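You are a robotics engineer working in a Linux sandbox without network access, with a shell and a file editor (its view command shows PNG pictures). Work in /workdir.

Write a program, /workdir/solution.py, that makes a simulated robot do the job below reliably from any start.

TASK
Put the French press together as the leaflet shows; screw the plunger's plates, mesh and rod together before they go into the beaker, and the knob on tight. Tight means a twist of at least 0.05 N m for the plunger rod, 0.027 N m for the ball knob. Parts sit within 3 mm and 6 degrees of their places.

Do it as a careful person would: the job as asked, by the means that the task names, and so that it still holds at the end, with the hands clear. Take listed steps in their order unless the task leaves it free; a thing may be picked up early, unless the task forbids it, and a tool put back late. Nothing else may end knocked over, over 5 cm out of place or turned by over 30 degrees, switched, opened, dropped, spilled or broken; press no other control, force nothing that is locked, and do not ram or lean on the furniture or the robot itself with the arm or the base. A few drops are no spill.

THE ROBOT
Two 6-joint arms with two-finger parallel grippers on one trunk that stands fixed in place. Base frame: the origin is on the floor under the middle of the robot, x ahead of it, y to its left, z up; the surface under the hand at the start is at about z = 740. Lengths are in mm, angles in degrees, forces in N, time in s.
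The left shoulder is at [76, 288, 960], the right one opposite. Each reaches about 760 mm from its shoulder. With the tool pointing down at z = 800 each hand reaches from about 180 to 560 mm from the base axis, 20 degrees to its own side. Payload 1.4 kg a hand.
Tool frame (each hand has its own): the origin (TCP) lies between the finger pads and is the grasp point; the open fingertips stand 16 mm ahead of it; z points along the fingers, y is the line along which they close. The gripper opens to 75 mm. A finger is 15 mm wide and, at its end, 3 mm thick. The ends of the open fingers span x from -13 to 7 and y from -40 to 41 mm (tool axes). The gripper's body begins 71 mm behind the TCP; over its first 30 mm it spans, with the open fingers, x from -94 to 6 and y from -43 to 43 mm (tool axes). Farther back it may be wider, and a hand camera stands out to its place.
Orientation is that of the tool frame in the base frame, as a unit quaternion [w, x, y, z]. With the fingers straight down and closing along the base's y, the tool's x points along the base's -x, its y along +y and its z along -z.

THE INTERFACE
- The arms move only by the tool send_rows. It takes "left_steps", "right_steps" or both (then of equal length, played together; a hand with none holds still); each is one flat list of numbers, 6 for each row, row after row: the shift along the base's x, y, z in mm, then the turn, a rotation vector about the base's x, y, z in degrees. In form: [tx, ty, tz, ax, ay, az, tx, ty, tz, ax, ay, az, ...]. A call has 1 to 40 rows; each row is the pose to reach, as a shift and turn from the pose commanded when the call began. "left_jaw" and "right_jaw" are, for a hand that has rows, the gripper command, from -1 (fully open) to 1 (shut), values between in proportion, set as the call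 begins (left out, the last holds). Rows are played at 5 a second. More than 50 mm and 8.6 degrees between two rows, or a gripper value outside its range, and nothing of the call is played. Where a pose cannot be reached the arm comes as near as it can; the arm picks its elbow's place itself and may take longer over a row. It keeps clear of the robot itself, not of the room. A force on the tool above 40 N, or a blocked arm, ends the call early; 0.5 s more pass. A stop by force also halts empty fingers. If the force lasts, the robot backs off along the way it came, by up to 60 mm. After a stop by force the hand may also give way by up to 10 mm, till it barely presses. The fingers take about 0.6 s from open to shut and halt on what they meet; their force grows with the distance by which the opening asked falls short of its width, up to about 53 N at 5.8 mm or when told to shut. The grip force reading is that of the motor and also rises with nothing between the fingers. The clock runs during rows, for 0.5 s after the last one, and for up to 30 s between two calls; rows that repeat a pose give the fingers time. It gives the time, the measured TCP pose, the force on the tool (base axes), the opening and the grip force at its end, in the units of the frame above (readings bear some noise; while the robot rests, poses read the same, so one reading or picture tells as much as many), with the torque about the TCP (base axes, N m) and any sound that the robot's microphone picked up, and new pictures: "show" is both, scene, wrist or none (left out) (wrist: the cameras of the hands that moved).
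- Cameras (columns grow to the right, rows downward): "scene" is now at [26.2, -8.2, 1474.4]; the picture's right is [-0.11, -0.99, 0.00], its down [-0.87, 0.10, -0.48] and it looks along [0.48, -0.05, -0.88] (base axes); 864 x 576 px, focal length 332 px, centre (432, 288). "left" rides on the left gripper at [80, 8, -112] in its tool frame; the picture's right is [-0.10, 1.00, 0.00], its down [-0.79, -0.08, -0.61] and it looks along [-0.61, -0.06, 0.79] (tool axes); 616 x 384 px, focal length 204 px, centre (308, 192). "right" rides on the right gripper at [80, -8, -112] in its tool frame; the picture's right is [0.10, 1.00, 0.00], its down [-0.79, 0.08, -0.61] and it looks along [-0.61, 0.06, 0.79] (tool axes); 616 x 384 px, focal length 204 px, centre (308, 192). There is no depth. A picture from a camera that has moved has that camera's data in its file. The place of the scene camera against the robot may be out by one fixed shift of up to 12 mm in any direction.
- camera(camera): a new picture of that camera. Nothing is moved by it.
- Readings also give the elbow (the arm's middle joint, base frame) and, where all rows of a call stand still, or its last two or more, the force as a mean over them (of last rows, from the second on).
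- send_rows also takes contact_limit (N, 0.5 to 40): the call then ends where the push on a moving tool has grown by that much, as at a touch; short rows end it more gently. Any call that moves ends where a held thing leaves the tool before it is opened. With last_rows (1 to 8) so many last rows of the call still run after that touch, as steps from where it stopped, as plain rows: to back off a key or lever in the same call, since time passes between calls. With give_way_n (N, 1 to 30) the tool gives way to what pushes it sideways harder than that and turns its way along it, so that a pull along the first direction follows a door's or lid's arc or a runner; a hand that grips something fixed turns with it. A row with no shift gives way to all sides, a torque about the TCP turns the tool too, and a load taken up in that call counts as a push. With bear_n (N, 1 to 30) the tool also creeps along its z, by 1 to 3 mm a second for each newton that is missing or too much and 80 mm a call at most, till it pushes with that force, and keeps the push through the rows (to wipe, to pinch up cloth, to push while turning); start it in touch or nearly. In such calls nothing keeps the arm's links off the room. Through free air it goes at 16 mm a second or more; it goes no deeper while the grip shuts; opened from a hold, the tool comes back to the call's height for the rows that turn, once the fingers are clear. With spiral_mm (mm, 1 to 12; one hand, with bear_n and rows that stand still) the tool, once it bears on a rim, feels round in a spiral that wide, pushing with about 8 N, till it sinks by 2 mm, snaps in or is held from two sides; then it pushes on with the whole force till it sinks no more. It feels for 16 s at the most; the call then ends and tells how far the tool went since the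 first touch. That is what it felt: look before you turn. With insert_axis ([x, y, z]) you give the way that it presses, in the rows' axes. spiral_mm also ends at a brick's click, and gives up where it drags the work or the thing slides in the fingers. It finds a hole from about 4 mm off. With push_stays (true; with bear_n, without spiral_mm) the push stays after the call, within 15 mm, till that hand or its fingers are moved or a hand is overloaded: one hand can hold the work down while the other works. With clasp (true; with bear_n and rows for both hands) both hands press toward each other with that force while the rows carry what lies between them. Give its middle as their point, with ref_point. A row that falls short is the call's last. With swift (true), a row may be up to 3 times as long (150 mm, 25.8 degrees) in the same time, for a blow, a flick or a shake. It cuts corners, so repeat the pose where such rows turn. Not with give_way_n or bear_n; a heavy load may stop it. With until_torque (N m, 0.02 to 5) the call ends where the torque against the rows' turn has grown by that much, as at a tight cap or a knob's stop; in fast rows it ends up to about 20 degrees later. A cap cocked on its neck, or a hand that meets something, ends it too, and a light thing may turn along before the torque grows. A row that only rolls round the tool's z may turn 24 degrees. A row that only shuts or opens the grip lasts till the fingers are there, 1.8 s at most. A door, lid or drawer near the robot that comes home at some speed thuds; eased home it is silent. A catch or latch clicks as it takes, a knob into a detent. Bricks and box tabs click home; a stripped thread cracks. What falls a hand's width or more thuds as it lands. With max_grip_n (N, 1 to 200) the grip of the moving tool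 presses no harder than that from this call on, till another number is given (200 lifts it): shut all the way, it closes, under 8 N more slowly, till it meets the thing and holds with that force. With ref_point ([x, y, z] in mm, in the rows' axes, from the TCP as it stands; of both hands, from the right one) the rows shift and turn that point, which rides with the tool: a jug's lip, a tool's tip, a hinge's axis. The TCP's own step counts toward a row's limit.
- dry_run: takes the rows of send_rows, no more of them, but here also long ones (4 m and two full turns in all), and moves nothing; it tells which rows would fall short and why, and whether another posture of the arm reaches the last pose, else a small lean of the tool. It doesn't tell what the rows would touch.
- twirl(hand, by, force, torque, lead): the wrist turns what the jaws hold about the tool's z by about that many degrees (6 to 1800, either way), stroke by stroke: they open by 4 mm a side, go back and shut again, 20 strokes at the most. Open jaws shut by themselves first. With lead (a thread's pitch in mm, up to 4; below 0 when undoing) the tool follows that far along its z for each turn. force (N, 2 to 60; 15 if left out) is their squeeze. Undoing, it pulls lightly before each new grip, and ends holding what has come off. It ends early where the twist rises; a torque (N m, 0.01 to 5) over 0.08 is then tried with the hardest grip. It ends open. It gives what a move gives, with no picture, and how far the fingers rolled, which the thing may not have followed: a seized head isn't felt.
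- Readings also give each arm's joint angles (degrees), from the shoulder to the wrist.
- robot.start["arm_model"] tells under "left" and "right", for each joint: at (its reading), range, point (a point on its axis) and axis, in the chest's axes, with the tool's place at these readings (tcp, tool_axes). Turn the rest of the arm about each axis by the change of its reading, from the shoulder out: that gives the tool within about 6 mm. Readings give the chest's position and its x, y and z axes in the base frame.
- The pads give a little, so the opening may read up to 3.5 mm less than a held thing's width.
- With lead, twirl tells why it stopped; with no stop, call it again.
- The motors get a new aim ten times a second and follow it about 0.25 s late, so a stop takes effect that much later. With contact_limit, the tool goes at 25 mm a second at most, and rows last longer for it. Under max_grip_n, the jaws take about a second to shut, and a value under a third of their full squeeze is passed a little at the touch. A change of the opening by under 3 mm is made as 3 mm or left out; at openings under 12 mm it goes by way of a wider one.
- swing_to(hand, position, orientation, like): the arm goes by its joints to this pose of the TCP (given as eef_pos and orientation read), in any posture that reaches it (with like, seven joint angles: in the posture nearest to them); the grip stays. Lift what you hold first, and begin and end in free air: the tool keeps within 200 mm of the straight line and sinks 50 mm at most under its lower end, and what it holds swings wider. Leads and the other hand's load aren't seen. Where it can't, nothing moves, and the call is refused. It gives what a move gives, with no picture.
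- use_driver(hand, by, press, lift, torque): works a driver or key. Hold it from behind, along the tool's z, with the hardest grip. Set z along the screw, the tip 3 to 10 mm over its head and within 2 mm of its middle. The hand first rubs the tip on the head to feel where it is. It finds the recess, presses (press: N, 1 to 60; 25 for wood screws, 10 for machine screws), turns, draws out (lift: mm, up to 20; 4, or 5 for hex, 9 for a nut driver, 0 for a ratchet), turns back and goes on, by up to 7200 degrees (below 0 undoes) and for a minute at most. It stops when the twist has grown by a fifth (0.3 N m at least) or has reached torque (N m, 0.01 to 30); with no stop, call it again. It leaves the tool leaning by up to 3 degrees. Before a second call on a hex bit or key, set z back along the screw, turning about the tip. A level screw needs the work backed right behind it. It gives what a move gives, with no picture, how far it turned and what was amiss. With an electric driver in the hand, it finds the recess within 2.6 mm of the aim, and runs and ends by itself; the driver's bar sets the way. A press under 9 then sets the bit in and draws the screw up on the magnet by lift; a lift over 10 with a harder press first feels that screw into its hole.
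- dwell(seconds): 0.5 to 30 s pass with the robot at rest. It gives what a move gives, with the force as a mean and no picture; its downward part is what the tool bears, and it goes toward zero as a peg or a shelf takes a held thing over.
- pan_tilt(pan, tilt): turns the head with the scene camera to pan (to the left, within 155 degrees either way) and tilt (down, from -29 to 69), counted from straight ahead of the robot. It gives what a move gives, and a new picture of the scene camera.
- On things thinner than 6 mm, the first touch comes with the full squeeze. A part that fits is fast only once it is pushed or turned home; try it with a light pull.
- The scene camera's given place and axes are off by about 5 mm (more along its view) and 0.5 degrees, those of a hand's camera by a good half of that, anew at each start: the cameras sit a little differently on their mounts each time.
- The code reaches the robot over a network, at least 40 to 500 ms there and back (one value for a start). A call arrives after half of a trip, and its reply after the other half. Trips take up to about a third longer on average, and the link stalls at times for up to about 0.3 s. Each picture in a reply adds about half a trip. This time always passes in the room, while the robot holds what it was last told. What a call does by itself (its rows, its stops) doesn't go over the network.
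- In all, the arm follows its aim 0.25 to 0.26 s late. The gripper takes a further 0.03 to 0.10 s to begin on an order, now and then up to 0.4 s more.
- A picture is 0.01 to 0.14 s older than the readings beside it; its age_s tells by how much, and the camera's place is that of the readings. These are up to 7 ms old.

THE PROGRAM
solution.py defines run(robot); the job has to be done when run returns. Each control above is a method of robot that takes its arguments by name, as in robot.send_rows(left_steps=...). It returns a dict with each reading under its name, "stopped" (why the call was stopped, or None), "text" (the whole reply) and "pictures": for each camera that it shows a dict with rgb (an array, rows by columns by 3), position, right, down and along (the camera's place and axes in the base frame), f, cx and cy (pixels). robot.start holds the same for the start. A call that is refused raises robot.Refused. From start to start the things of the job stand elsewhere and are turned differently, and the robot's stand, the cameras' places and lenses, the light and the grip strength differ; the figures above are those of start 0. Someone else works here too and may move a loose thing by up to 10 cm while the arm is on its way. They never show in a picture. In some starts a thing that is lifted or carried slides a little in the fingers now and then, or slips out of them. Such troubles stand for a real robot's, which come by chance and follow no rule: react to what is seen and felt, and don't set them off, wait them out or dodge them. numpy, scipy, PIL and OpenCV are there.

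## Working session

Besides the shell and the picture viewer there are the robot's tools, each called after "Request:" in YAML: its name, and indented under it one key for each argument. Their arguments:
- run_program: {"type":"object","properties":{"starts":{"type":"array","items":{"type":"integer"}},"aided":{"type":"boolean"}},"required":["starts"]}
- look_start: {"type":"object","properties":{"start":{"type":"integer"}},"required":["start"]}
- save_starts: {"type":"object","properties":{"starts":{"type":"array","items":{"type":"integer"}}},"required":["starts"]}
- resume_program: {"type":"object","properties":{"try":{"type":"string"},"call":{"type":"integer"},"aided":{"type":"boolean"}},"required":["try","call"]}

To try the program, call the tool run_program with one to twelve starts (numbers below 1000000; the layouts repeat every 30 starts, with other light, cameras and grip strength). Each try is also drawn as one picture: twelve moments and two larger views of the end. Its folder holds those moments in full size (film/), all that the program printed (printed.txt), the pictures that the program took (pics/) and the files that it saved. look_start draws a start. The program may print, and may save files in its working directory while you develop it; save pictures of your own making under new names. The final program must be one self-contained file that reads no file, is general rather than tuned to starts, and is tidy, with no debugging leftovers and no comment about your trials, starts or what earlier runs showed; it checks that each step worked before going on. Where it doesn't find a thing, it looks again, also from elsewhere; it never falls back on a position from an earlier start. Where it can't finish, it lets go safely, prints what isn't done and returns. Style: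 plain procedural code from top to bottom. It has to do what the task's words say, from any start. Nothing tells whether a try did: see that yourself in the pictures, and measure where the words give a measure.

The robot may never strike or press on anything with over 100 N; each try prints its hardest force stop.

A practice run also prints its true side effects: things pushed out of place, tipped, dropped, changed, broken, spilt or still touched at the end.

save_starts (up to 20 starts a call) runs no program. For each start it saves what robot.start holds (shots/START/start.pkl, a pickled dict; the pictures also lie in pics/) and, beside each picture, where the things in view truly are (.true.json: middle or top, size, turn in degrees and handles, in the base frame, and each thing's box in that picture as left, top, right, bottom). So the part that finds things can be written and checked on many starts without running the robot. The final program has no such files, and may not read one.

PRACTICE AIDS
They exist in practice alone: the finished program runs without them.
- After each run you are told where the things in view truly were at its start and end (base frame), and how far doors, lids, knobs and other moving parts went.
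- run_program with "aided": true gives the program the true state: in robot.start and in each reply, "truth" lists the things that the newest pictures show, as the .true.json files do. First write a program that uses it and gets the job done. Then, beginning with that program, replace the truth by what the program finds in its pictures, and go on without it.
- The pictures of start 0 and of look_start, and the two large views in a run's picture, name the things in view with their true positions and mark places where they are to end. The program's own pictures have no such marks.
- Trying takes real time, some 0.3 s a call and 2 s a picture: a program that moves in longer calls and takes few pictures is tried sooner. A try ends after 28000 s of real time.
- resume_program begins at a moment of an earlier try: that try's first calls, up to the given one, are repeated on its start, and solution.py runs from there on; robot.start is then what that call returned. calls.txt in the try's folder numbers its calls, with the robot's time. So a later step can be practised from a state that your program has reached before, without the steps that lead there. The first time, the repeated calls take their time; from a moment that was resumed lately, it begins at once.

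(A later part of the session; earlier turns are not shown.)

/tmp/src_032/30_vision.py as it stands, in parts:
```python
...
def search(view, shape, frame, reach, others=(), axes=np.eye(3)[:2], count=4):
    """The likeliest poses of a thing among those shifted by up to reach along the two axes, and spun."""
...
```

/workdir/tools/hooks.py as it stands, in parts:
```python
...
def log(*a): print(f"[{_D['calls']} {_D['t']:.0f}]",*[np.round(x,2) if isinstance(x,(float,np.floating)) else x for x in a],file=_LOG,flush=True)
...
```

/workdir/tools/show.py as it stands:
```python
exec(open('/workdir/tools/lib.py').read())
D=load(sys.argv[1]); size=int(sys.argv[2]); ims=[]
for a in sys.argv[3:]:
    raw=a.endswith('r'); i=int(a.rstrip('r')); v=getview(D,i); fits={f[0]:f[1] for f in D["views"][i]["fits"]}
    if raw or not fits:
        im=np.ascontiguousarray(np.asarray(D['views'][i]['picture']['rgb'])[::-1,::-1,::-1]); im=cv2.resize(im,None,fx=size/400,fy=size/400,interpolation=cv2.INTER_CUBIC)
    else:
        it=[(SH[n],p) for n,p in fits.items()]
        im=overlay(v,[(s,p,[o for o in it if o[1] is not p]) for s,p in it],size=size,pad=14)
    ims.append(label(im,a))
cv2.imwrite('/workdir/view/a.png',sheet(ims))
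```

Request:
run_program:
  starts: [103,106,109,95,110,111,112,113,114,115,116,118]
  aided: true

```text
start 103: the program ran to its end; ended at 1388 s after 655 calls; force stops 0; side effects: none; picture: runs/034_start103/film.png
truly, at the start (base frame, mm): copper frame middle [494.0, -155.0, 789.0], turned 144.0 degrees; glass beaker middle [530.0, -409.0, 806.0], turned -95.0 degrees; bottom plate middle [440.0, 186.0, 759.0], turned -89.0 degrees; mesh disc middle [530.0, 187.0, 757.0], turned -89.0 degrees; spring plate middle [531.0, 97.0, 759.0], turned -89.0 degrees; strainer collar middle [538.0, -314.0, 756.0], turned -95.0 degrees; copper lid middle [434.0, -401.0, 757.0], turned -95.0 degrees; plunger rod middle [441.0, 96.0, 821.0], turned -89.0 degrees; ball knob middle [442.0, -306.0, 757.0], turned -95.0 degrees; teal tray middle [486.0, -358.0, 747.0], turned -95.0 degrees; blue tray middle [486.0, 142.0, 752.0], turned -89.0 degrees
truly, at the end (base frame, mm): copper frame middle [326.0, -22.0, 789.0], turned 175.0 degrees; glass beaker middle [346.0, -24.0, 812.0], turned -42.0 degrees; bottom plate middle [346.0, -24.0, 769.0], turned -86.0 degrees; mesh disc middle [346.0, -25.0, 765.0], turned -27.0 degrees; spring plate middle [346.0, -25.0, 769.0], turned -34.0 degrees; strainer collar middle [346.0, -24.0, 871.0], turned -50.0 degrees; copper lid middle [346.0, -24.0, 890.0], turned -19.0 degrees; plunger rod middle [346.0, -24.0, 849.0], turned -96.0 degrees; ball knob middle [346.0, -24.0, 930.0], turned -152.0 degrees; teal tray middle [486.0, -358.0, 747.0], turned -95.0 degrees; red napkin middle [461.0, -676.0, 756.0], its own corners [[426.0, -649.0, 741.0], [473.0, -597.0, 752.0], [559.0, -645.0, 766.0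], [399.0, -772.0, 741.0]], 32% lying open
The French press is together.

start 106: the program ran to its end; ended at 1342 s after 620 calls; force stops 0; side effects: none; picture: runs/034_start106/film.png
truly, at the start (base frame, mm): copper frame middle [568.0, 74.0, 789.0], turned 113.0 degrees; glass beaker middle [569.0, -238.0, 806.0], turned -92.0 degrees; bottom plate middle [475.0, 342.0, 759.0], turned -92.0 degrees; mesh disc middle [565.0, 339.0, 757.0], turned -92.0 degrees; spring plate middle [562.0, 249.0, 759.0], turned -92.0 degrees; strainer collar middle [572.0, -143.0, 756.0], turned -92.0 degrees; copper lid middle [473.0, -235.0, 757.0], turned -92.0 degrees; plunger rod middle [472.0, 252.0, 821.0], turned -92.0 degrees; ball knob middle [476.0, -140.0, 757.0], turned -92.0 degrees; red napkin middle [461.0, -526.0, 756.0], its own corners [[426.0, -499.0, 741.0], [473.0, -447.0, 752.0], [559.0, -495.0, 766.0], [399.0, -622.0, 741.0]], 32% lying open; blue tray middle [519.0, 295.0, 752.0], turned -92.0 degrees; teal tray middle [522.0, -189.0, 747.0], turned -92.0 degrees
truly, at the end (base frame, mm): copper frame middle [334.0, -1.0, 789.0], turned 90.0 degrees; glass beaker middle [332.0, -23.0, 812.0], turned -58.0 degrees; bottom plate middle [333.0, -23.0, 769.0], turned -110.0 degrees; mesh disc middle [333.0, -23.0, 765.0], turned -47.0 degrees; spring plate middle [332.0, -23.0, 769.0], turned -38.0 degrees; strainer collar middle [332.0, -23.0, 871.0], turned -67.0 degrees; copper lid middle [332.0, -23.0, 890.0], turned -52.0 degrees; plunger rod middle [333.0, -23.0, 849.0], turned -117.0 degrees; ball knob middle [333.0, -23.0, 930.0], turned -167.0 degrees; red napkin middle [461.0, -526.0, 756.0], its own corners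 [[426.0, -499.0, 741.0], [473.0, -447.0, 752.0], [559.0, -495.0, 766.0], [399.0, -622.0, 741.0]], 32% lying open; blue tray middle [517.0, 295.0, 752.0], turned -92.0 degrees; teal tray middle [522.0, -189.0, 747.0], turned -92.0 degrees
The French press is together.

start 109: the program ran to its end; ended at 1562 s after 1136 calls; force stops 0; side effects: press beaker broken; picture: runs/034_start109/film.png
truly, at the start (base frame, mm): copper frame middle [510.0, -84.0, 789.0], turned -75.0 degrees; glass beaker middle [575.0, -362.0, 806.0], turned -97.0 degrees; bottom plate middle [455.0, 240.0, 759.0], turned -90.0 degrees; mesh disc middle [545.0, 240.0, 757.0], turned -90.0 degrees; spring plate middle [545.0, 150.0, 759.0], turned -90.0 degrees; strainer collar middle [587.0, -267.0, 756.0], turned -97.0 degrees; copper lid middle [479.0, -350.0, 757.0], turned -97.0 degrees; plunger rod middle [455.0, 150.0, 821.0], turned -90.0 degrees; ball knob middle [491.0, -254.0, 757.0], turned -97.0 degrees; red napkin middle [461.0, -626.0, 756.0], its own corners [[426.0, -599.0, 741.0], [473.0, -547.0, 752.0], [559.0, -595.0, 766.0], [399.0, -722.0, 741.0]], 32% lying open; blue tray middle [500.0, 195.0, 752.0], turned -90.0 degrees; teal tray middle [533.0, -308.0, 747.0], turned -97.0 degrees
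truly, at the end (base frame, mm): copper frame middle [355.0, -54.0, 789.0], turned -68.0 degrees; glass beaker middle [-8531.0, 846.0, -60001.0], turned 155.0 degrees; bottom plate middle [318.0, 331.0, 755.0], turned 28.0 degrees; mesh disc middle [317.0, 332.0, 751.0], turned 28.0 degrees; spring plate middle [318.0, 331.0, 755.0], turned 81.0 degrees; strainer collar middle [587.0, -267.0, 756.0], turned -97.0 degrees; copper lid middle [479.0, -350.0, 757.0], turned -97.0 degrees; plunger rod middle [318.0, 331.0, 835.0], turned 18.0 degrees; ball knob middle [491.0, -254.0, 757.0], turned -97.0 degrees; red napkin middle [461.0, -626.0, 756.0], its own corners [[426.0, -599.0, 741.0], [473.0, -547.0, 752.0], [559.0, -595.0, 766.0], [399.0, -722.0, 741.0]], 32% lying open; teal tray middle [533.0, -308.0, 747.0], turned -97.0 degrees; blue tray middle [500.0, 196.0, 752.0], turned -90.0 degrees
the beaker doesn't go home
the rod doesn't go onto the frame
the rod doesn't go home
the rod doesn't go home
the rod doesn't go home
Not done: the plunger in the beaker; the collar in the beaker; the lid on the collar; the knob on the rod; screwing the knob tight

start 95: the program ran to its end; ended at 1387 s after 617 calls; force stops 0; side effects: none; picture: runs/034_start95/film.png
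truly, at the start (base frame, mm): copper frame middle [497.0, -15.0, 789.0], turned 102.0 degrees; glass beaker middle [469.0, -375.0, 806.0], turned -126.0 degrees; bottom plate middle [405.0, 240.0, 759.0], turned -90.0 degrees; mesh disc middle [495.0, 240.0, 757.0], turned -90.0 degrees; spring plate middle [495.0, 150.0, 759.0], turned -90.0 degrees; strainer collar middle [525.0, -297.0, 756.0], turned -126.0 degrees; copper lid middle [391.0, -319.0, 757.0], turned -126.0 degrees; plunger rod middle [405.0, 150.0, 821.0], turned -90.0 degrees; ball knob middle [447.0, -241.0, 757.0], turned -126.0 degrees; red napkin middle [411.0, -626.0, 756.0], its own corners [[376.0, -599.0, 741.0], [423.0, -547.0, 752.0], [509.0, -595.0, 766.0], [349.0, -722.0, 741.0]], 32% lying open; teal tray middle [458.0, -308.0, 747.0], turned -126.0 degrees; blue tray middle [450.0, 195.0, 752.0], turned -90.0 degrees
truly, at the end (base frame, mm): copper frame middle [282.0, -12.0, 789.0], turned 127.0 degrees; glass beaker middle [295.0, -30.0, 812.0], turned -71.0 degrees; bottom plate middle [294.0, -30.0, 769.0], turned -121.0 degrees; mesh disc middle [294.0, -31.0, 765.0], turned -122.0 degrees; spring plate middle [294.0, -31.0, 769.0], turned -67.0 degrees; strainer collar middle [295.0, -30.0, 871.0], turned -83.0 degrees; copper lid middle [294.0, -30.0, 890.0], turned -73.0 degrees; plunger rod middle [294.0, -30.0, 849.0], turned -127.0 degrees; ball knob middle [294.0, -30.0, 930.0], turned 172.0 degrees; red napkin middle [411.0, -626.0, 756.0], its own corners [[376.0, -599.0, 741.0], [423.0, -547.0, 752.0], [509.0, -595.0, 766.0], [349.0, -722.0, 741.0]], 32% lying open; teal tray middle [458.0, -308.0, 747.0], turned -126.0 degrees; blue tray middle [450.0,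 195.0, 752.0], turned -90.0 degrees
The French press is together.

start 110: the program ran to its end; ended at 1395 s after 635 calls; force stops 0; side effects: none; picture: runs/034_start110/film.png
truly, at the start (base frame, mm): copper frame middle [529.0, -41.0, 789.0], turned 22.0 degrees; glass beaker middle [512.0, -311.0, 806.0], turned -98.0 degrees; bottom plate middle [416.0, 292.0, 759.0], turned -92.0 degrees; mesh disc middle [506.0, 288.0, 757.0], turned -92.0 degrees; spring plate middle [502.0, 198.0, 759.0], turned -92.0 degrees; strainer collar middle [525.0, -216.0, 756.0], turned -98.0 degrees; copper lid middle [417.0, -299.0, 757.0], turned -98.0 degrees; plunger rod middle [412.0, 202.0, 821.0], turned -92.0 degrees; ball knob middle [430.0, -203.0, 757.0], turned -98.0 degrees; red napkin middle [411.0, -576.0, 756.0], its own corners [[376.0, -549.0, 741.0], [423.0, -497.0, 752.0], [509.0, -544.0, 766.0], [349.0, -671.0, 741.0]], 32% lying open; blue tray middle [459.0, 245.0, 752.0], turned -92.0 degrees; teal tray middle [471.0, -257.0, 747.0], turned -98.0 degrees
truly, at the end (base frame, mm): copper frame middle [311.0, -14.0, 789.0], turned 38.0 degrees; glass beaker middle [293.0, -27.0, 812.0], turned -52.0 degrees; mesh disc middle [293.0, -28.0, 765.0], turned -123.0 degrees; spring plate middle [292.0, -28.0, 769.0], turned -53.0 degrees; strainer collar middle [293.0, -27.0, 871.0], turned -52.0 degrees; copper lid middle [293.0, -28.0, 890.0], turned -56.0 degrees; plunger rod middle [293.0, -27.0, 849.0], turned -118.0 degrees; ball knob middle [293.0, -27.0, 930.0], turned -160.0 degrees; red napkin middle [411.0, -576.0, 756.0], its own corners [[376.0, -549.0, 741.0], [423.0, -497.0, 752.0], [509.0, -544.0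, 766.0], [349.0, -671.0, 741.0]], 32% lying open; teal tray middle [471.0, -257.0, 747.0], turned -98.0 degrees; blue tray middle [459.0, 245.0, 752.0], turned -92.0 degrees
The French press is together.

start 111: the program ran to its end; ended at 663 s after 278 calls; force stops 0; side effects: none; picture: runs/034_start111/film.png
truly, at the start (base frame, mm): copper frame middle [466.0, -28.0, 789.0], turned 41.0 degrees; glass beaker middle [444.0, -343.0, 806.0], turned -89.0 degrees; bottom plate middle [416.0, 237.0, 759.0], turned -88.0 degrees; mesh disc middle [506.0, 240.0, 757.0], turned -88.0 degrees; spring plate middle [509.0, 150.0, 759.0], turned -88.0 degrees; strainer collar middle [442.0, -247.0, 756.0], turned -89.0 degrees; copper lid middle [348.0, -345.0, 757.0], turned -89.0 degrees; plunger rod middle [419.0, 147.0, 821.0], turned -88.0 degrees; ball knob middle [346.0, -249.0, 757.0], turned -89.0 degrees; teal tray middle [395.0, -296.0, 747.0], turned -89.0 degrees; blue tray middle [463.0, 193.0, 752.0], turned -88.0 degrees
truly, at the end (base frame, mm): copper frame middle [311.0, -3.0, 789.0], turned 62.0 degrees; glass beaker middle [301.0, -22.0, 812.0], turned -33.0 degrees; bottom plate middle [416.0, 236.0, 759.0], turned -88.0 degrees; mesh disc middle [417.0, 236.0, 755.0], turned -90.0 degrees; spring plate middle [417.0, 237.0, 759.0], turned -35.0 degrees; strainer collar middle [442.0, -247.0, 756.0], turned -89.0 degrees; copper lid middle [348.0, -345.0, 757.0], turned -89.0 degrees; plunger rod middle [331.0, 249.0, 757.0], turned -102.0 degrees; ball knob middle [346.0, -249.0, 757.0], turned -89.0 degrees; red napkin middle [411.0, -626.0, 756.0], its own corners [[376.0, -599.0, 741.0], [423.0, -547.0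, 752.0], [509.0, -594.0, 766.0], [349.0, -721.0, 741.0]], 32% lying open; teal tray middle [395.0, -296.0, 747.0], turned -89.0 degrees; blue tray middle [463.0, 193.0, 752.0], turned -88.0 degrees
the fingers missed the rod
the rod is not to be seen
the fingers missed the rod
the rod is not to be seen
Not done: screwing the rod tight; the plunger in the beaker; the collar in the beaker; the lid on the collar; the knob on the rod; screwing the knob tight

start 112: the program ran to its end; ended at 1868 s after 773 calls; force stops 0; side effects: none; picture: runs/034_start112/film.png
truly, at the start (base frame, mm): copper frame middle [384.0, -141.0, 789.0], turned 159.0 degrees; glass beaker middle [426.0, -401.0, 806.0], turned -83.0 degrees; bottom plate middle [355.0, 190.0, 759.0], turned -90.0 degrees; mesh disc middle [445.0, 190.0, 757.0], turned -90.0 degrees; spring plate middle [445.0, 100.0, 759.0], turned -90.0 degrees; strainer collar middle [414.0, -305.0, 756.0], turned -83.0 degrees; copper lid middle [330.0, -412.0, 757.0], turned -83.0 degrees; plunger rod middle [355.0, 100.0, 821.0], turned -90.0 degrees; ball knob middle [319.0, -317.0, 757.0], turned -83.0 degrees; teal tray middle [372.0, -359.0, 747.0], turned -83.0 degrees; blue tray middle [400.0, 145.0, 752.0], turned -90.0 degrees
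truly, at the end (base frame, mm): copper frame middle [281.0, -24.0, 789.0], turned -177.0 degrees; glass beaker middle [302.0, -22.0, 812.0], turned -23.0 degrees; mesh disc middle [301.0, -22.0, 765.0], turned 3.0 degrees; spring plate middle [301.0, -23.0, 769.0], turned -32.0 degrees; strainer collar middle [301.0, -22.0, 871.0], turned -28.0 degrees; copper lid middle [301.0, -23.0, 890.0], turned -1.0 degrees; plunger rod middle [301.0, -23.0, 849.0], turned -77.0 degrees; ball knob middle [301.0, -23.0, 932.0], turned 171.0 degrees; teal tray middle [372.0, -359.0, 747.0], turned -83.0 degrees; red napkin middle [361.0, -676.0, 756.0], its own corners [[326.0, -649.0, 741.0], [373.0, -597.0, 752.0], [459.0, -645.0, 766.0], [299.0, -772.0, 741.0]], 32% lying open; blue tray middle [400.0, 145.0, 752.0], turned -90.0 degrees
the knob doesn't get tight
the right hand can't get at [299. -25. 917.]
the right hand can't get at [299. -25. 917.]
the right hand can't get at [299. -25. 917.]
Not done: screwing the knob tight

start 113: the program ran to its end; ended at 1390 s after 663 calls; force stops 0; side effects: none; picture: runs/034_start113/film.png
truly, at the start (base frame, mm): copper frame middle [469.0, -3.0, 789.0], turned 134.0 degrees; glass beaker middle [516.0, -351.0, 806.0], turned -92.0 degrees; bottom plate middle [405.0, 240.0, 759.0], turned -90.0 degrees; mesh disc middle [495.0, 240.0, 757.0], turned -90.0 degrees; spring plate middle [495.0, 150.0, 759.0], turned -90.0 degrees; strainer collar middle [520.0, -255.0, 756.0], turned -92.0 degrees; copper lid middle [421.0, -347.0, 757.0], turned -92.0 degrees; plunger rod middle [405.0, 150.0, 821.0], turned -90.0 degrees; ball knob middle [424.0, -251.0, 757.0], turned -92.0 degrees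; red napkin middle [411.0, -626.0, 756.0], its own corners [[376.0, -599.0, 741.0], [423.0, -547.0, 752.0], [509.0, -595.0, 766.0], [349.0, -722.0, 741.0]], 32% lying open; blue tray middle [450.0, 195.0, 752.0], turned -90.0 degrees; teal tray middle [470.0, -301.0, 747.0], turned -92.0 degrees
truly, at the end (base frame, mm): copper frame middle [286.0, -12.0, 789.0], turned 147.0 degrees; glass beaker middle [303.0, -24.0, 812.0], turned -43.0 degrees; bottom plate middle [302.0, -26.0, 769.0], turned -103.0 degrees; mesh disc middle [303.0, -26.0, 765.0], turned -104.0 degrees; spring plate middle [302.0, -26.0, 769.0], turned -48.0 degrees; strainer collar middle [302.0, -25.0, 871.0], turned -43.0 degrees; copper lid middle [302.0, -25.0, 890.0], turned -14.0 degrees; plunger rod middle [302.0, -26.0, 849.0], turned -111.0 degrees; ball knob middle [302.0, -26.0, 930.0], turned -149.0 degrees; red napkin middle [411.0, -626.0, 756.0], its own corners [[376.0, -599.0, 741.0], [423.0, -547.0, 752.0], [509.0, -595.0, 766.0], [349.0, -722.0, 741.0]], 32% lying open; teal tray middle [470.0, -301.0, 747.0], turned -92.0 degrees; blue tray middle [448.0, 195.0, 752.0], turned -90.0 degrees
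The French press is together.

start 114: the program ran to its end; ended at 1286 s after 633 calls; force stops 0; side effects: none; picture: runs/034_start114/film.png
truly, at the start (base frame, mm): copper frame middle [474.0, 27.0, 789.0], turned -151.0 degrees; glass beaker middle [555.0, -303.0, 806.0], turned -86.0 degrees; bottom plate middle [455.0, 290.0, 759.0], turned -90.0 degrees; mesh disc middle [545.0, 290.0, 757.0], turned -90.0 degrees; spring plate middle [545.0, 200.0, 759.0], turned -90.0 degrees; strainer collar middle [548.0, -208.0, 756.0], turned -86.0 degrees; copper lid middle [459.0, -311.0, 757.0], turned -86.0 degrees; plunger rod middle [455.0, 200.0, 821.0], turned -90.0 degrees; ball knob middle [452.0, -215.0, 757.0], turned -86.0 degrees; red napkin middle [461.0, -576.0, 756.0], its own corners [[426.0, -549.0, 741.0], [473.0, -497.0, 752.0], [559.0, -544.0, 766.0], [399.0, -671.0, 741.0]], 32% lying open; teal tray middle [503.0, -259.0, 747.0], turned -86.0 degrees; blue tray middle [500.0, 245.0, 752.0], turned -90.0 degrees
truly, at the end (base frame, mm): copper frame middle [324.0, -23.0, 789.0], turned -172.0 degrees; glass beaker middle [345.0, -20.0, 812.0], turned -47.0 degrees; bottom plate middle [344.0, -21.0, 769.0], turned -115.0 degrees; mesh disc middle [344.0, -21.0, 765.0], turned -132.0 degrees; spring plate middle [344.0, -21.0, 769.0], turned -61.0 degrees; strainer collar middle [345.0, -20.0, 871.0], turned -67.0 degrees; copper lid middle [344.0, -21.0, 890.0], turned -43.0 degrees; plunger rod middle [344.0, -21.0, 849.0], turned -124.0 degrees; ball knob middle [344.0, -21.0, 930.0], turned -161.0 degrees; red napkin middle [461.0, -576.0, 756.0], its own corners [[426.0, -549.0, 741.0], [473.0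, -497.0, 752.0], [559.0, -544.0, 766.0], [399.0, -671.0, 741.0]], 32% lying open; teal tray middle [503.0, -259.0, 747.0], turned -86.0 degrees; blue tray middle [501.0, 245.0, 752.0], turned -90.0 degrees
The French press is together.

start 115: the program ran to its end; ended at 1397 s after 654 calls; force stops 0; side effects: none; picture: runs/034_start115/film.png
truly, at the start (base frame, mm): copper frame middle [427.0, -74.0, 789.0], turned 151.0 degrees; glass beaker middle [463.0, -334.0, 806.0], turned -90.0 degrees; bottom plate middle [355.0, 240.0, 759.0], turned -90.0 degrees; mesh disc middle [445.0, 240.0, 757.0], turned -90.0 degrees; spring plate middle [445.0, 150.0, 759.0], turned -90.0 degrees; strainer collar middle [463.0, -238.0, 756.0], turned -90.0 degrees; copper lid middle [367.0, -334.0, 757.0], turned -90.0 degrees; plunger rod middle [355.0, 150.0, 821.0], turned -90.0 degrees; ball knob middle [367.0, -238.0, 757.0], turned -90.0 degrees; teal tray middle [415.0, -286.0, 747.0], turned -90.0 degrees; blue tray middle [400.0, 195.0, 752.0], turned -90.0 degrees; leaflet middle [646.0, -67.0, 873.0], turned -92.0 degrees
truly, at the end (base frame, mm): copper frame middle [285.0, -20.0, 789.0], turned 170.0 degrees; glass beaker middle [306.0, -25.0, 812.0], turned -43.0 degrees; bottom plate middle [306.0, -26.0, 769.0], turned -173.0 degrees; mesh disc middle [305.0, -26.0, 765.0], turned -173.0 degrees; spring plate middle [305.0, -25.0, 769.0], turned -119.0 degrees; strainer collar middle [306.0, -26.0, 871.0], turned -58.0 degrees; copper lid middle [306.0, -26.0, 890.0], turned -40.0 degrees; plunger rod middle [306.0, -26.0, 849.0], turned 178.0 degrees; ball knob middle [306.0, -26.0, 930.0], turned -153.0 degrees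; red napkin middle [361.0, -626.0, 756.0], its own corners [[326.0, -599.0, 741.0], [373.0, -547.0, 752.0], [459.0, -594.0, 766.0], [299.0, -721.0, 741.0]], 32% lying open; teal tray middle [415.0, -286.0, 747.0], turned -90.0 degrees; blue tray middle [399.0, 196.0, 752.0], turned -90.0 degrees
The French press is together.

start 116: the program ran to its end; ended at 1411 s after 603 calls; force stops 0; side effects: none; picture: runs/034_start116/film.png
truly, at the start (base frame, mm): copper frame middle [451.0, -78.0, 789.0], turned 68.0 degrees; glass beaker middle [498.0, -353.0, 806.0], turned -90.0 degrees; bottom plate middle [405.0, 240.0, 759.0], turned -90.0 degrees; mesh disc middle [495.0, 240.0, 757.0], turned -90.0 degrees; spring plate middle [495.0, 150.0, 759.0], turned -90.0 degrees; strainer collar middle [498.0, -257.0, 756.0], turned -90.0 degrees; copper lid middle [402.0, -353.0, 757.0], turned -90.0 degrees; plunger rod middle [405.0, 150.0, 821.0], turned -90.0 degrees; ball knob middle [402.0, -257.0, 757.0], turned -90.0 degrees; blue tray middle [450.0, 195.0, 752.0], turned -90.0 degrees; teal tray middle [450.0, -305.0, 747.0], turned -90.0 degrees
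truly, at the end (base frame, mm): copper frame middle [303.0, -2.0, 789.0], turned 91.0 degrees; glass beaker middle [303.0, -24.0, 812.0], turned -39.0 degrees; mesh disc middle [303.0, -25.0, 765.0], turned -96.0 degrees; spring plate middle [303.0, -25.0, 769.0], turned -58.0 degrees; strainer collar middle [303.0, -24.0, 871.0], turned -54.0 degrees; copper lid middle [303.0, -25.0, 890.0], turned -38.0 degrees; plunger rod middle [303.0, -26.0, 849.0], turned -104.0 degrees; ball knob middle [303.0, -26.0, 930.0], turned -144.0 degrees; red napkin middle [411.0, -626.0, 756.0], its own corners [[376.0, -599.0, 741.0], [423.0, -547.0, 752.0], [509.0, -595.0, 766.0], [349.0, -722.0, 741.0]], 32% lying open; teal tray middle [450.0, -305.0, 747.0], turned -90.0 degrees; blue tray middle [450.0, 195.0, 752.0], turned -90.0 degrees
The French press is together.

start 118: the program ran to its end; ended at 1690 s after 714 calls; force stops 0; side effects: none; picture: runs/034_start118/film.png
truly, at the start (base frame, mm): copper frame middle [578.0, -28.0, 789.0], turned -58.0 degrees; glass beaker middle [589.0, -285.0, 806.0], turned -86.0 degrees; bottom plate middle [473.0, 291.0, 759.0], turned -90.0 degrees; mesh disc middle [563.0, 290.0, 757.0], turned -90.0 degrees; spring plate middle [562.0, 200.0, 759.0], turned -90.0 degrees; strainer collar middle [583.0, -189.0, 756.0], turned -86.0 degrees; copper lid middle [493.0, -291.0, 757.0], turned -86.0 degrees; plunger rod middle [472.0, 201.0, 821.0], turned -90.0 degrees; ball knob middle [487.0, -195.0, 757.0], turned -86.0 degrees; blue tray middle [518.0, 245.0, 752.0], turned -90.0 degrees; red napkin middle [511.0, -576.0, 756.0], its own corners [[476.0, -549.0, 741.0], [523.0, -497.0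, 752.0], [609.0, -544.0, 766.0], [449.0, -671.0, 741.0]], 32% lying open; teal tray middle [538.0, -240.0, 747.0], turned -86.0 degrees
truly, at the end (base frame, mm): copper frame middle [386.0, -49.0, 789.0], turned -59.0 degrees; glass beaker middle [375.0, -31.0, 812.0], turned -50.0 degrees; mesh disc middle [375.0, -32.0, 765.0], turned -54.0 degrees; spring plate middle [374.0, -31.0, 769.0], turned -43.0 degrees; strainer collar middle [375.0, -30.0, 871.0], turned -65.0 degrees; copper lid middle [374.0, -31.0, 890.0], turned -55.0 degrees; plunger rod middle [375.0, -31.0, 849.0], turned -106.0 degrees; ball knob middle [375.0, -31.0, 930.0], turned -156.0 degrees; red napkin middle [511.0, -576.0, 756.0], its own corners [[476.0, -549.0, 741.0], [523.0, -497.0, 752.0], [609.0, -544.0, 766.0], [449.0, -671.0, 741.0]], 32% lying open; blue tray middle [518.0, 245.0, 752.0], turned -90.0 degrees; teal tray middle [538.0, -240.0, 747.0], turned -86.0 degrees
The French press is together.
```

```bash
cd /workdir; tools/T 034; awk '/ take beaker/{p=1} p{print} /STACK_MESH|stack_mesh/{if(p)exit}' runs/034_start109/log.txt | cut -c1-200 | head -90
```

```text
103: | R 3>-4r7>-8r4>-10r4 | K -39>-56r13>-56r4>-56r4
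106: | R 6>0r6>-4r5>-5r4 | K -33>-50F>-50r4>-50r4
109: S-fra S-bea !seat_beaker spr:6 rod:3 | R 6>-5r10>-9r7>-14r9 !sink_plunger THUD !sink_plunger !sink_plunger !sink_plunger 
110: S-rod | R 3>-1r4>-5r4>-8r4 | K -26>-42r14>-42r4>-42r4
111: S-fra !screw_rod !screw_rod !screw_rod !screw_rod 
112: | R 13>-1r12>-7r8>-9r5 | K -101>-129F>-156F>176F>39F>11F>-16F>148F>121F>94F>-56F>-84F>-112F!screw_knob !screw_knob !screw_knob !screw_knob 
113: | R 8>-3r10>-5r4>-8r4 kno:3 | K -21>-37r15>-38r4>-38r4
114: S-fra | R 13>-1r11>-5r4>-8r4 | K -18>-36F>-36r10>-37r4
115: | R 19>3F>-3>-5>-6r4>-8r4>-8r4 | K 46>29r15>29r4>29r4
116: | R 6>0r6>-4r5>-7r7 | K -23>-40r15>-39r4>-40r4
118: S-mes | R 7>1r5>-3r5>-7r4 rod:4 | K -34>-50r14>-50r4>-50r4
95: | R 15>0>-3r4>-6r4 kno:3 | K -44>-60F>-61r4>-61r4
[83 204] take beaker  
[83 204] best_stance pitch 18 twist 0
[84 210]   v34 held beaker [367.3  -7.8 870.6] m 0.41 340  in [ 30.3   0.2 102.4] [-17.9  -0.2] lean 1.2 op 59.3 | 370 -8 868 t1 y-50
[84 210]   v34 stand frame [345.9 -25.  740. ] m 0.5 303  y -58 dz 2.7 | 349 -26 740 t0 y-64
[86 213]   v35 held beaker [343.2 -28.2 845.9] m 0.39 341  in [ 30.2  -0.6 102.5] [-17.9   0.3] lean 1.1 op 59.3 | 344 -28 843 t1 y-50
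[86 213]   v35 stand frame [347.5 -25.  740. ] m 0.55 401  y -58 dz -0.3 | 349 -26 740 t0 y-64
[89 217]   v36 held beaker [346.  -24.6 843.3] m 0.36 342  in [ 29.8   0.1 102.4] [-17.7  -0.1] lean 0.8 op 59.3 | 347 -25 840 t1 y-50
[89 217]   v36 stand frame [347.7 -25.2 740. ] m 0.58 411  y -58 dz 0.4 | 349 -26 740 t0 y-64
[94 224]   v37 held beaker [347.2 -24.1 842.7] m 0.4 342  in [ 29.9  -0.  102.5] [-17.8  -0. ] lean 0.7 op 59.3 | 348 -25 840 t1 y-50
[94 224]   v37 stand frame [347.9 -25.4 740. ] m 0.56 411  y -58 dz 0.5 | 349 -26 740 t0 y-64
[99 230]   v38 held beaker [346.2 -26.  842.4] m 0.38 342  in [ 30.1   0.  102.4] [-17.8  -0.1] lean 1.1 op 59.3 | 347 -26 839 t1 y-50
[99 230]   v38 stand frame [348.4 -26.  740. ] m 0.59 409  y -58 dz 0.3 | 349 -26 740 t0 y-64
[101 233]   v39 SLIDE beaker [ 30.1   0.  102.4] [ 26.1  -1.2 127.9] [-11.8   0.6]
[101 233]   v39 held beaker [356.5 -19.3 819.9] m 0.49 245  in [ 26.1  -1.4 127.8] [-11.8   0.7] lean 5.3 op 59.3 | 347 -26 840 t1 y-50
[101 233]   v39 stand frame [348.5 -25.9 740. ] m 0.57 412  y -58 dz 0.3 | 349 -26 740 t0 y-64
[113 248] feel_down frame 88.38 
[113 248] thread_on frame 9.62 
[115 251] feel_down frame 74.35 
[119 256] feel_down frame 73.86 
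[122 260] feel_down frame 72.29 
[125 264] feel_down frame 71.22 
[130 270] feel_down frame 61.97 
[134 276] feel_down frame 60.78 
[137 280] feel_down frame 59.8 
[140 283] feel_down frame 59.14 
[143 287] feel_down frame 58.17 
[144 288] !!! seat_beaker Mishap("the beaker doesn't go home") 
[148 296] RECOVER False 
[148 296] take beaker  
[148 296] best_stance pitch 12 twist 0
[149 298]   v40 held beaker [372.9  -0.8 872. ] m 0.2 314 NO! in [ 26.1  -1.4 127.8] [-11.8   0.7] lean 3.0 op 58.9 | 354 -17 895 t35 y-55
[149 298]   v40 stand frame [345.  -34.1 740. ] m 0.45 223  y -58 dz -1.9 | 345 -33 740 t0 y-68
[151 301]   v41 held beaker [341.9 -34.5 846.5] m 0.28 313  in [ 25.7  -2.2 127.1] [-11.7   1.2] lean 0.8 op 58.9 | 327 -47 870 t39 y-54
[151 301]   v41 stand frame [344.3 -33.2 740. ] m 0.44 372  y -58 dz 0.9 | 345 -33 740 t0 y-68
[156 307]   v42 held beaker [343.  -34.4 841.4] m 0.25 313 NO! in [ 25.7  -2.2 127.1] [-11.7   1.2] lean 1.0 op 58.9 | 328 -47 865 t39 y-54
[156 307]   v42 stand frame [344.5 -32.7 740. ] m 0.44 377  y -58 dz 0.6 | 345 -33 740 t0 y-68
[160 312]   v43 held beaker [343.6 -32.1 843.2] m 0.27 313 NO! in [ 25.7  -2.2 127.1] [-11.7   1.2] lean 0.2 op 58.9 | 330 -45 863 t35 y-55
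[160 312]   v43 stand frame [343.9 -32.4 740. ] m 0.42 374  y -58 dz -0.5 | 345 -33 740 t0 y-68
[167 321] feel_down frame 86.84 
[167 321] thread_on frame 11.16 
[169 324] feel_down frame 70.69 
[172 328] feel_down frame 70.45 
[182 340] feel_down frame 21.94 
[189 348] feel_down frame -0.17 
[189 348] set_home frame  
[192 352] let_go  
[192 352]   v44 stand frame [345.3 -31.6 740. ] m 0.42 465  y -58 dz 0.3 | 346 -32 740 t0 y-69
[192 352] SEAT_BEAKER  
[193 356] best_stance pitch 0 twist 30
[194 361]   v45 stand mesh [543.8 233.3 756. ] m 0.93 77  y -4 dz -2.1 | 545 240 756 t0 y-90
[195 362]   v46 stand mesh [542.1 232.4 756. ] m 0.77 95  y -3 dz -3.5 | 545 240 756 t0 y-90
[197 364]   v47 stand mesh [541.4 231.9 756. ] m 0.69 106  y 0 dz -2.8 | 545 240 756 t0 y-90
[198 366]   v48 held mesh [540.7 232.7 756. ] m 0.76 83  in [-1.2  0.1  4. ] [-0.  -0.2] lean 0.1 op 48.8 | 544 241 756 t0 y-88
[200 370]   v49 held mesh [539.7 232.9 787.3] m 0.71 83  in [-1.2  0.1  4. ] [-0.3 -0.3] lean 0.8 op 48.8 | 543 241 786 t1 y-88
[200 370] take mesh  
[200 370] best_stance pitch 0 twist 30
[201 372]   v50 held mesh [483.8 242.7 800.6] m 0.78 83  in [-1.2  0.1  3.9] [-0.3 -0.3] lean 0.1 op 48.8 | 487 248 798 t0 y-90
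[201 372]   v50 stand bottom plate [453.4 234.8 744. ] m 0.93 174  y 90 dz -0.9 | 455 240 744 t0 y-90
[203 374]   v51 held mesh [454.5 235.6 787.1] m 0.64 83  in [-1.2  0.1  4. ] [-0.2 -0.3] lean 0.1 op 48.8 | 458 243 784 t0 y-90
[203 374]   v51 stand bottom plate [453.4 232.7 744. ] m 0.8 87  y 90 dz -0.9 | 455 240 744 t0 y-90
[207 378]   v52 held mesh [453.1 233.1 779.3] m 0.65 83  in [-1.2  0.1  4. ] [-0.2 -0.3] lean 0.3 op 48.8 | 457 241 777 t0 y-90
[207 378]   v52 stand bottom plate [453.4 233.1 744. ] m 0.68 76  y 90 dz -1.0 | 455 240 744 t0 y-90
[213 384] feel_down bottom plate 20.86 
[213 384] thread_on bottom plate 9.14 
[216 389] let_go  
[216 389] sits mesh bottom plate True 
[216 389]   v53 stand mesh [455.5 234.5 754. ] m 0.98 73  y -2 dz 0.7 | 456 240 754 t0 y-90
[216 389] STACK_MESH  
```

```bash
cd /workdir && awk '/ take rod/{p=1} p{print} /!!!/{if(p)exit}' runs/034_start111/log.txt | cut -c1-200 | head -60; echo; awk '/ take knob/{p=1} p{print} /tighten/{if(p)exit}' runs/034_start112/log.txt | cut -c1-200 | head -70
```

```text
[181 386] take rod  
[181 386] best_stance pitch 0 twist 0
[182 389]   v62 held rod [454.9 230.8 821.1] m 0.73 57  in [ -2.4   0.1 124.8] [ 0.1 -0. ] lean 3.2 op 4.6 | 448 230 821 t3 y-76
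[182 389]   v62 stand spring plate [418.4 238.3 756. ] m 0.99 86  y -142 dz -1.8 | 416 237 756 t0 y-35
[184 392]   v63 held rod [420.4 236.9 786.6] m 0.75 56  in [ -2.6   0.3 124.8] [ 0.1 -0.1] lean 0.5 op 4.6 | 417 235 788 t0 y-76
[184 392]   v63 stand spring plate [418.5 238.  756. ] m 0.98 69  y -143 dz -1.0 | 416 237 756 t0 y-35
[189 398]   v64 held rod [419.4 242.9 780.6] m 0.62 57  in [ -2.7  -0.5 124.7] [0.2 0.3] lean 0.5 op 4.6 | 417 241 781 t0 y-76
[189 398]   v64 stand spring plate [418.1 239.2 756. ] m 0.97 69  y -142 dz -0.2 | 416 237 756 t0 y-35
[192 401]   v65 held rod [419.  244.6 780.5] m 0.56 57  in [ -2.4   0.1 124.8] [ 0.1 -0. ] lean 0.1 op 4.6 | 417 242 781 t0 y-76
[192 401]   v65 stand spring plate [418.2 239.2 756. ] m 0.94 69  y -142 dz -0.4 | 416 237 756 t0 y-35
[195 406] feel_down spring plate 21.69 
[197 408]   v66 held rod [418.5 238.7 782.5] m 0.71 57  in [ -2.4  -0.6 124.7] [0.1 0.3] lean 0.4 op 4.6 | 417 238 783 t0 y-75
[197 408]   v66 stand spring plate [417.9 237.5 756. ] m 0.98 70  y -143 dz -0.9 | 416 237 756 t0 y-35
[202 414]   v67 held rod [418.  238.2 781.6] m 0.69 57  in [ -2.6   0.1 124.8] [ 0.2 -0. ] lean 0.1 op 4.6 | 416 237 782 t0 y-75
[202 414]   v67 stand spring plate [418.3 237.7 756. ] m 0.96 68  y -143 dz -0.7 | 416 237 756 t0 y-35
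[209 423] feel_down spring plate 16.81 
[209 423] thread_on spring plate 4.88 
[212 428] let_go  
[212 428] SET_ROD  
[213 432]   v69 stand spring plate [421.1 239.7 756. ] m 0.9 65  y -143 dz -1.4 | 417 237 756 t0 y-35
[215 436] !!! screw_rod Mishap('the fingers missed the rod') 

[476 1046] take knob  
[476 1046] best_stance pitch 0 twist 0
[477 1051]   v132 held knob [322.9  -0.3 959. ] m 0.89 40  in [-3.2  0.1 16.9] [-0.1 -0.3] lean 3.2 op 25.7 | 325 2 956 t3 y-27
[477 1051]   v132 stand lid [303.8 -23.8 876.5] m 0.88 116  y 72 dz 1.9 | 306 -22 877 t0 y-12
[479 1054]   v133 held knob [302.5 -23.6 940. ] m 0.9 40  in [-3.1  0.1 16.7] [-0.1 -0.3] lean 0.5 op 25.7 | 305 -21 938 t1 y-27
[479 1054]   v133 stand lid [303.6 -23.9 876.5] m 0.81 102  y 72 dz 1.6 | 306 -22 877 t0 y-12
[484 1060]   v134 held knob [300.5 -20.5 934.1] m 0.91 40  in [-3.1  0.1 16.7] [-0.1 -0.3] lean 0.3 op 25.7 | 303 -18 932 t1 y-27
[484 1060]   v134 stand lid [303.7 -23.9 876.5] m 0.84 104  y 72 dz 1.4 | 306 -22 877 t0 y-12
[489 1068] feel_down lid 52.08 
[491 1070]   v135 held knob [301.8 -22.5 941. ] m 0.91 40  in [-3.1  0.1 16.7] [-0.2 -0.3] lean 0.1 op 25.7 | 303 -18 939 t1 y-26
[491 1070]   v135 stand lid [304.5 -25.4 876.5] m 0.84 100  y 72 dz 1.5 | 306 -22 877 t0 y-12
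[496 1076]   v136 held knob [305.5 -27.6 934.9] m 0.96 40  in [-3.1  0.1 16.7] [-0.1 -0.3] lean 0.4 op 25.7 | 307 -24 933 t1 y-26
[496 1076]   v136 stand lid [304.9 -25.1 876.5] m 0.9 102  y 72 dz 1.6 | 306 -22 877 t0 y-12
[500 1081]   v137 held knob [305.4 -25.7 933.9] m 0.96 40  in [-3.1  0.1 16.6] [-0.1 -0.3] lean 0.2 op 25.7 | 307 -23 932 t1 y-26
[500 1081]   v137 stand lid [303.7 -24.4 876.5] m 0.91 100  y 72 dz 1.4 | 306 -22 877 t0 y-12
[503 1084]   v138 held knob [304.5 -24.2 934. ] m 0.95 40  in [-3.1  0.1 16.6] [-0.1 -0.3] lean 0.1 op 25.7 | 307 -22 932 t1 y-26
[503 1084]   v138 stand lid [303.4 -23.6 876.5] m 0.85 100  y 72 dz 1.7 | 306 -22 877 t0 y-12
[506 1088]   v139 held knob [303.7 -23.7 932.9] m 0.89 40  in [-3.1  0.1 16.7] [-0.1 -0.3] lean 0.1 op 25.7 | 306 -21 931 t1 y-26
[506 1088]   v139 stand lid [303.6 -24.3 876.5] m 0.87 102  y 72 dz 1.5 | 306 -22 877 t0 y-12
[511 1095] feel_down lid 48.12 
[511 1095] thread_on lid 3.96 
[514 1100] let_go  
[514 1100] SET_KNOB  
[515 1104]   v141 stand lid [304.6 -22.1 876.5] m 0.81 107  y 72 dz 1.6 | 305 -20 877 t0 y-12
[520 1113] grip_at knob lid  r-b -9 k-r -24 | 305 -20 772 t0 y-2 | 305 -20 923 t0 y-26
[523 1130]   v142 stand lid [303.2 -22.8 876.5] m 0.81 113  y 72 dz 1.7 | 304 -21 877 t0 y-12
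[526 1137] grip_at knob lid  r-b -8 k-r -102 | 304 -21 772 t0 y-124 | 304 -21 923 t0 y134
[529 1154]   v143 stand lid [303.  -22.2 876.5] m 0.85 114  y 72 dz 1.6 | 304 -20 877 t0 y-10
[533 1162] grip_at knob lid  r-b -8 k-r -121 | 304 -20 772 t1 y56 | 304 -19 923 t1 y-65
[536 1179]   v144 stand lid [303.5 -22.5 876.5] m 0.83 117  y 72 dz 1.7 | 304 -21 877 t0 y-10
[541 1188] grip_at knob lid  r-b -9 k-r 168 | 305 -20 772 t1 y-73 | 305 -19 922 t1 y95
[544 1205]   v145 stand lid [302.  -23.  876.5] m 0.81 111  y 72 dz 1.9 | 303 -21 877 t0 y-10
[547 1212] grip_at knob lid  r-b -9 k-r 88 | 303 -21 772 t0 y168 | 303 -21 922 t0 y-104
[550 1229]   v146 stand lid [302.9 -22.4 876.5] m 0.88 114  y 72 dz 1.5 | 303 -20 877 t0 y-8
[555 1238] grip_at knob lid  r-b -9 k-r 44 | 304 -20 772 t1 y12 | 305 -19 922 t1 y56
[558 1256]   v147 stand lid [302.6 -22.5 876.5] m 0.76 115  y 72 dz 1.8 | 303 -21 877 t0 y-9
[561 1262] grip_at knob lid  r-b -9 k-r -24 | 304 -21 772 t0 y-119 | 304 -20 922 t0 y-143
[564 1279]   v148 stand lid [302.4 -22.1 876.5] m 0.91 115  y 72 dz 1.7 | 303 -20 877 t0 y-7
[567 1286] grip_at knob lid  r-b -8 k-r -71 | 302 -20 772 t0 y89 | 302 -19 922 t0 y18
[570 1303]   v149 stand lid [302.9 -22.6 876.5] m 0.75 117  y 72 dz 1.7 | 303 -21 877 t0 y-6
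[574 1312] grip_at knob lid  r-b -8 k-r -148 | 304 -21 772 t0 y-33 | 304 -21 922 t0 y179
[577 1329]   v150 stand lid [302.2 -24.1 876.5] m 0.78 113  y 72 dz 1.7 | 303 -22 877 t0 y-7
[579 1334] grip_at knob lid  r-b -9 k-r 126 | 303 -22 772 t0 y-147 | 303 -22 921 t0 y-21
[582 1351]   v151 stand lid [301.9 -22.2 876.5] m 0.89 112  y 72 dz 1.4 | 302 -20 877 t0 y-7
[587 1360] grip_at knob lid  r-b -9 k-r 52 | 303 -20 772 t0 y88 | 303 -20 921 t0 y140
[590 1377]   v152 stand lid [302.7 -22.8 876.5] m 0.84 117  y 72 dz 1.8 | 303 -20 877 t0 y-5
[595 1387] grip_at knob lid  r-b -9 k-r 3 | 304 -20 772 t1 y-63 | 305 -19 921 t1 y-60
[598 1404]   v153 stand lid [302.1 -21.6 876.5] m 0.84 111  y 72 dz 1.7 | 303 -20 877 t0 y-6
[601 1411] grip_at knob lid  r-b -8 k-r -52 | 302 -20 772 t0 y153 | 302 -20 921 t0 y101
[604 1426]   v154 stand lid [301.3 -22.2 876.5] m 0.82 117  y 72 dz 1.9 | 303 -20 877 t0 y-3
[608 1432] grip_at knob lid  r-b -9 k-r -101 | 303 -20 772 t0 y3 | 303 -20 921 t0 y-98
[612 1444] tighten knob lid False r-b -8 k-r -129 | 303 -21 772 t0 y3 | 303 -21 921 t0 y-126
```

```bash
cd /workdir && cat > /tmp/knobspin.py <<'EOF'
import sys,glob,re
for f in sorted(glob.glob('/workdir/runs/03[124]_*/log.txt'))+sorted(glob.glob('/workdir/runs/02[89]_*/log.txt')):
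    ys=[];xs=None
    for l in open(f):
        if 'grip_at knob' in l:
            m=re.search(r'\| (\S+) (\S+) (\S+) t\d+ y(\S+) \|',l); ys.append(float(m[4])); xs=m[1]
        if 'tighten knob' in l: break
    if ys: print(f.split('/')[-2],xs,[int((a-b)%360 if (a-b)%360<300 else (a-b)%360-360) for a,b in zip(ys,ys[1:])])
EOF
python3 /tmp/knobspin.py
```

```text
031_start100 307 [3, 2, 2, 1, 1, 4, 1, 2, 1, 1, 36, 195, 198]
031_start101 385 [23, 24, 18, 24, 14, 35, 24, 30, 35, 48, 54, 32, 92]
031_start90 298 [4, 2, 2, 1, 2, 4, 2, 4, 4, 4, 25, 197, 198]
031_start91 299 [4, 3, 5, 7, 0, 4, 7, 8, 6, 5, 8, 195, 197]
031_start92 355 [2, 5, 5, 1, 3, 1, 6, 6, 3, 4, 17, 197, 199]
031_start93 298 [5, 3, 6, 6, 4, 5, 7, 1, 3, 3, 11, 196, 199]
031_start94 347 [9, 14, 3, 4, 12, 9, 5, 2, 3, 3, 4, 187, 199]
031_start96 301 [7, 11, 4, 5, 5, 9, 9, 7, 8, 5, 2, 181, 200]
031_start98 339 [5, 2, 2, 1, 3, 1, 2, 1, 1, 2, 26, 196, 199]
031_start99 298 [5, 1, 2, 1, 2, 5, 2, 2, 4, 3, 28, 195, 199]
032_start102 300 [4, 5, 3, 5, 10, 6, 7, 6, 7, 5, 5, 189, 199]
032_start103 342 [3, 0, 3, 2, 2, 2, 2, 2, 1, 2, 32, 198, 199]
032_start104 296 [7, 6, 6, 4, 3, 4, 7, 8, 4, 3, 10, 189, 198]
032_start105 298 [5, 2, 3, 1, 2, 2, 2, 1, 2, 2, 31, 193, 199]
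032_start106 333 [11, 9, 4, 7, 7, 7, 2, 5, 6, 4, 1, 189, 197]
032_start107 304 [19, 21, 10, 7, 10, 9, 8, 10, 10, 16, 12, 122, 199]
032_start108 297 [10, 5, 1, 3, 2, 1, 3, 1, 4, 1, 25, 194, 198]
032_start109 334 [1, 1, 3, 1, 2, 2, 2, 0, 6, 3, 34, 193, 198]
032_start48 297 [5, 9, 8, 11, 7, 2, 5, 9, 6, 8, 17, 165, 197]
032_start95 301 [2, 3, 3, 4, 3, 1, 1, 1, 2, 2, 30, 197, 197]
032_start97 301 [4, 4, 2, 1, 1, 2, 1, 1, 1, 1, 38, 196, 195]
034_start103 346 [10, 1, 6, 5, 3, 4, 3, 1, 5, 1, 21, 197, 200]
034_start106 333 [1, 2, 0, 1, 1, 1, 2, 1, 1, 2, 40, 198, 199]
034_start110 293 [6, 2, 1, 1, 1, 2, 2, 1, 2, 1, 35, 197, 198]
034_start112 303 [122, 180, 129, 119, 156, 131, 152, 122, 114, 125, 151, 144, 150]
034_start113 301 [7, 3, 3, 6, 7, 6, 12, 7, 9, 8, 9, 174, 196]
034_start114 346 [8, 6, 5, 11, 3, 8, 3, 10, 2, 8, 2, 182, 197]
034_start115 308 [1, 1, 4, 2, 5, 5, 1, 6, 3, 3, 20, 196, 199]
034_start116 303 [6, 7, 4, 5, 5, 5, 6, 3, 4, 2, 6, 195, 199]
034_start118 375 [17, 3, 2, 11, 2, 4, 1, 3, 6, 8, 9, 180, 199]
034_start95 296 [1, 1, 1, 2, 1, 2, 1, 1, 1, 0, 43, 195, 198]
028_start31 302 [5, 7, 5, 6, 8, 7, 4, 3, 4, 11, 2, 186, 199]
028_start32 330 [11, 1, 8, 3, 4, 9, 2, 7, 7, 5, 9, 188, 198]
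028_start33 298 [8, 4, 3, 4, 3, 2, 4, 5, 1, 4, 20, 196, 199]
028_start34 341 [3, 5, 3, 2, 1, 3, 6, 5, 5, 5, 22, 195, 200]
028_start35 297 [1, 1, 0, 1, 1, 1, 1, 1, 1, 1, 42, 197, 197]
028_start42 301 [1, 1, 1, 2, 1, 1, 3, 0, 1, 2, 38, 198, 198]
028_start46 338 [11, 8, 6, 12, 6, 4, 7, 8, 6, 7, 4, 170, 199]
028_start48 294 [4, 0, 4, 4, 2, 1, 1, 1, 1, 3, 34, 193, 198]
028_start52 308 [7, 8, 5, 11, 3, 2, 3, 2, 6, 5, 8, 191, 199]
028_start57 296 [11, 10, 10, 11, 12, 5, 7, 11, 14, 11, 15, 135, 198]
028_start58 385 [5, 7, 4, 6, 3, 3, 6, 5, 6, 6, 5, 193, 199]
029_start66 297 [9, 5, 5, 7, 5, 4, 3, 3, 3, 4, 5, 196, 197]
029_start67 303 [1, 4, 4, 2, 5, 3, 1, 3, 1, 2, 23, 196, 199]
029_start68 350 [65, 52, 37, 27, 16, 36, 39, 36, 11, 65, 53, 46, 33]
029_start70 302 [2, 3, 1, 1, 1, 1, 1, 2, 1, 1, 39, 198, 198]
029_start73 344 [5, 3, 1, 2, 3, 2, 3, 4, 9, 2, 23, 196, 199]
029_start74 302 [3, 2, 3, 1, 1, 2, 1, 2, 1, 0, 36, 197, 199]
029_start75 305 [6, 7, 8, 8, 8, 5, 19, 15, 7, 7, 18, 140, 199]
029_start77 305 [1, 2, 1, 1, 1, 2, 1, 1, 0, 4, 37, 196, 199]
029_start79 335 [7, 9, 2, 3, 2, 8, 4, 3, 15, 5, 10, 184, 198]
029_start80 291 [5, 2, 2, 3, 6, 7, 9, 5, 4, 13, 4, 193, 199]
029_start84 343 [5, 8, 4, 4, 3, 2, 3, 5, 3, 1, 14, 197, 199]
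```

```bash
cd /workdir && python3 tools/show.py 034_start111 400 67 68r 69r && grep -n "^\[21[0-9]" runs/034_start111/log.txt | cut -c1-250; sed -n '205,217p' runs/034_start111/calls.txt | cut -c1-260
```

```text
124:[212 428] let_go  
125:[212 428] SET_ROD  
126:[213 432]   v69 stand spring plate [421.1 239.7 756. ] m 0.9 65  y -143 dz -1.4 | 417 237 756 t0 y-35
127:[215 436] !!! screw_rod Mishap('the fingers missed the rod') 
205 418.1 s send_rows
206 419.4 s send_rows
207 420.6 s send_rows
208 421.9 s send_rows
209 423.2 s send_rows
210 424.5 s send_rows
211 426.1 s send_rows
212 427.6 s send_rows
213 432.4 s send_rows
214 434.1 s send_rows
215 435.8 s send_rows
216 437.3 s send_rows
217 439.3 s send_rows
```

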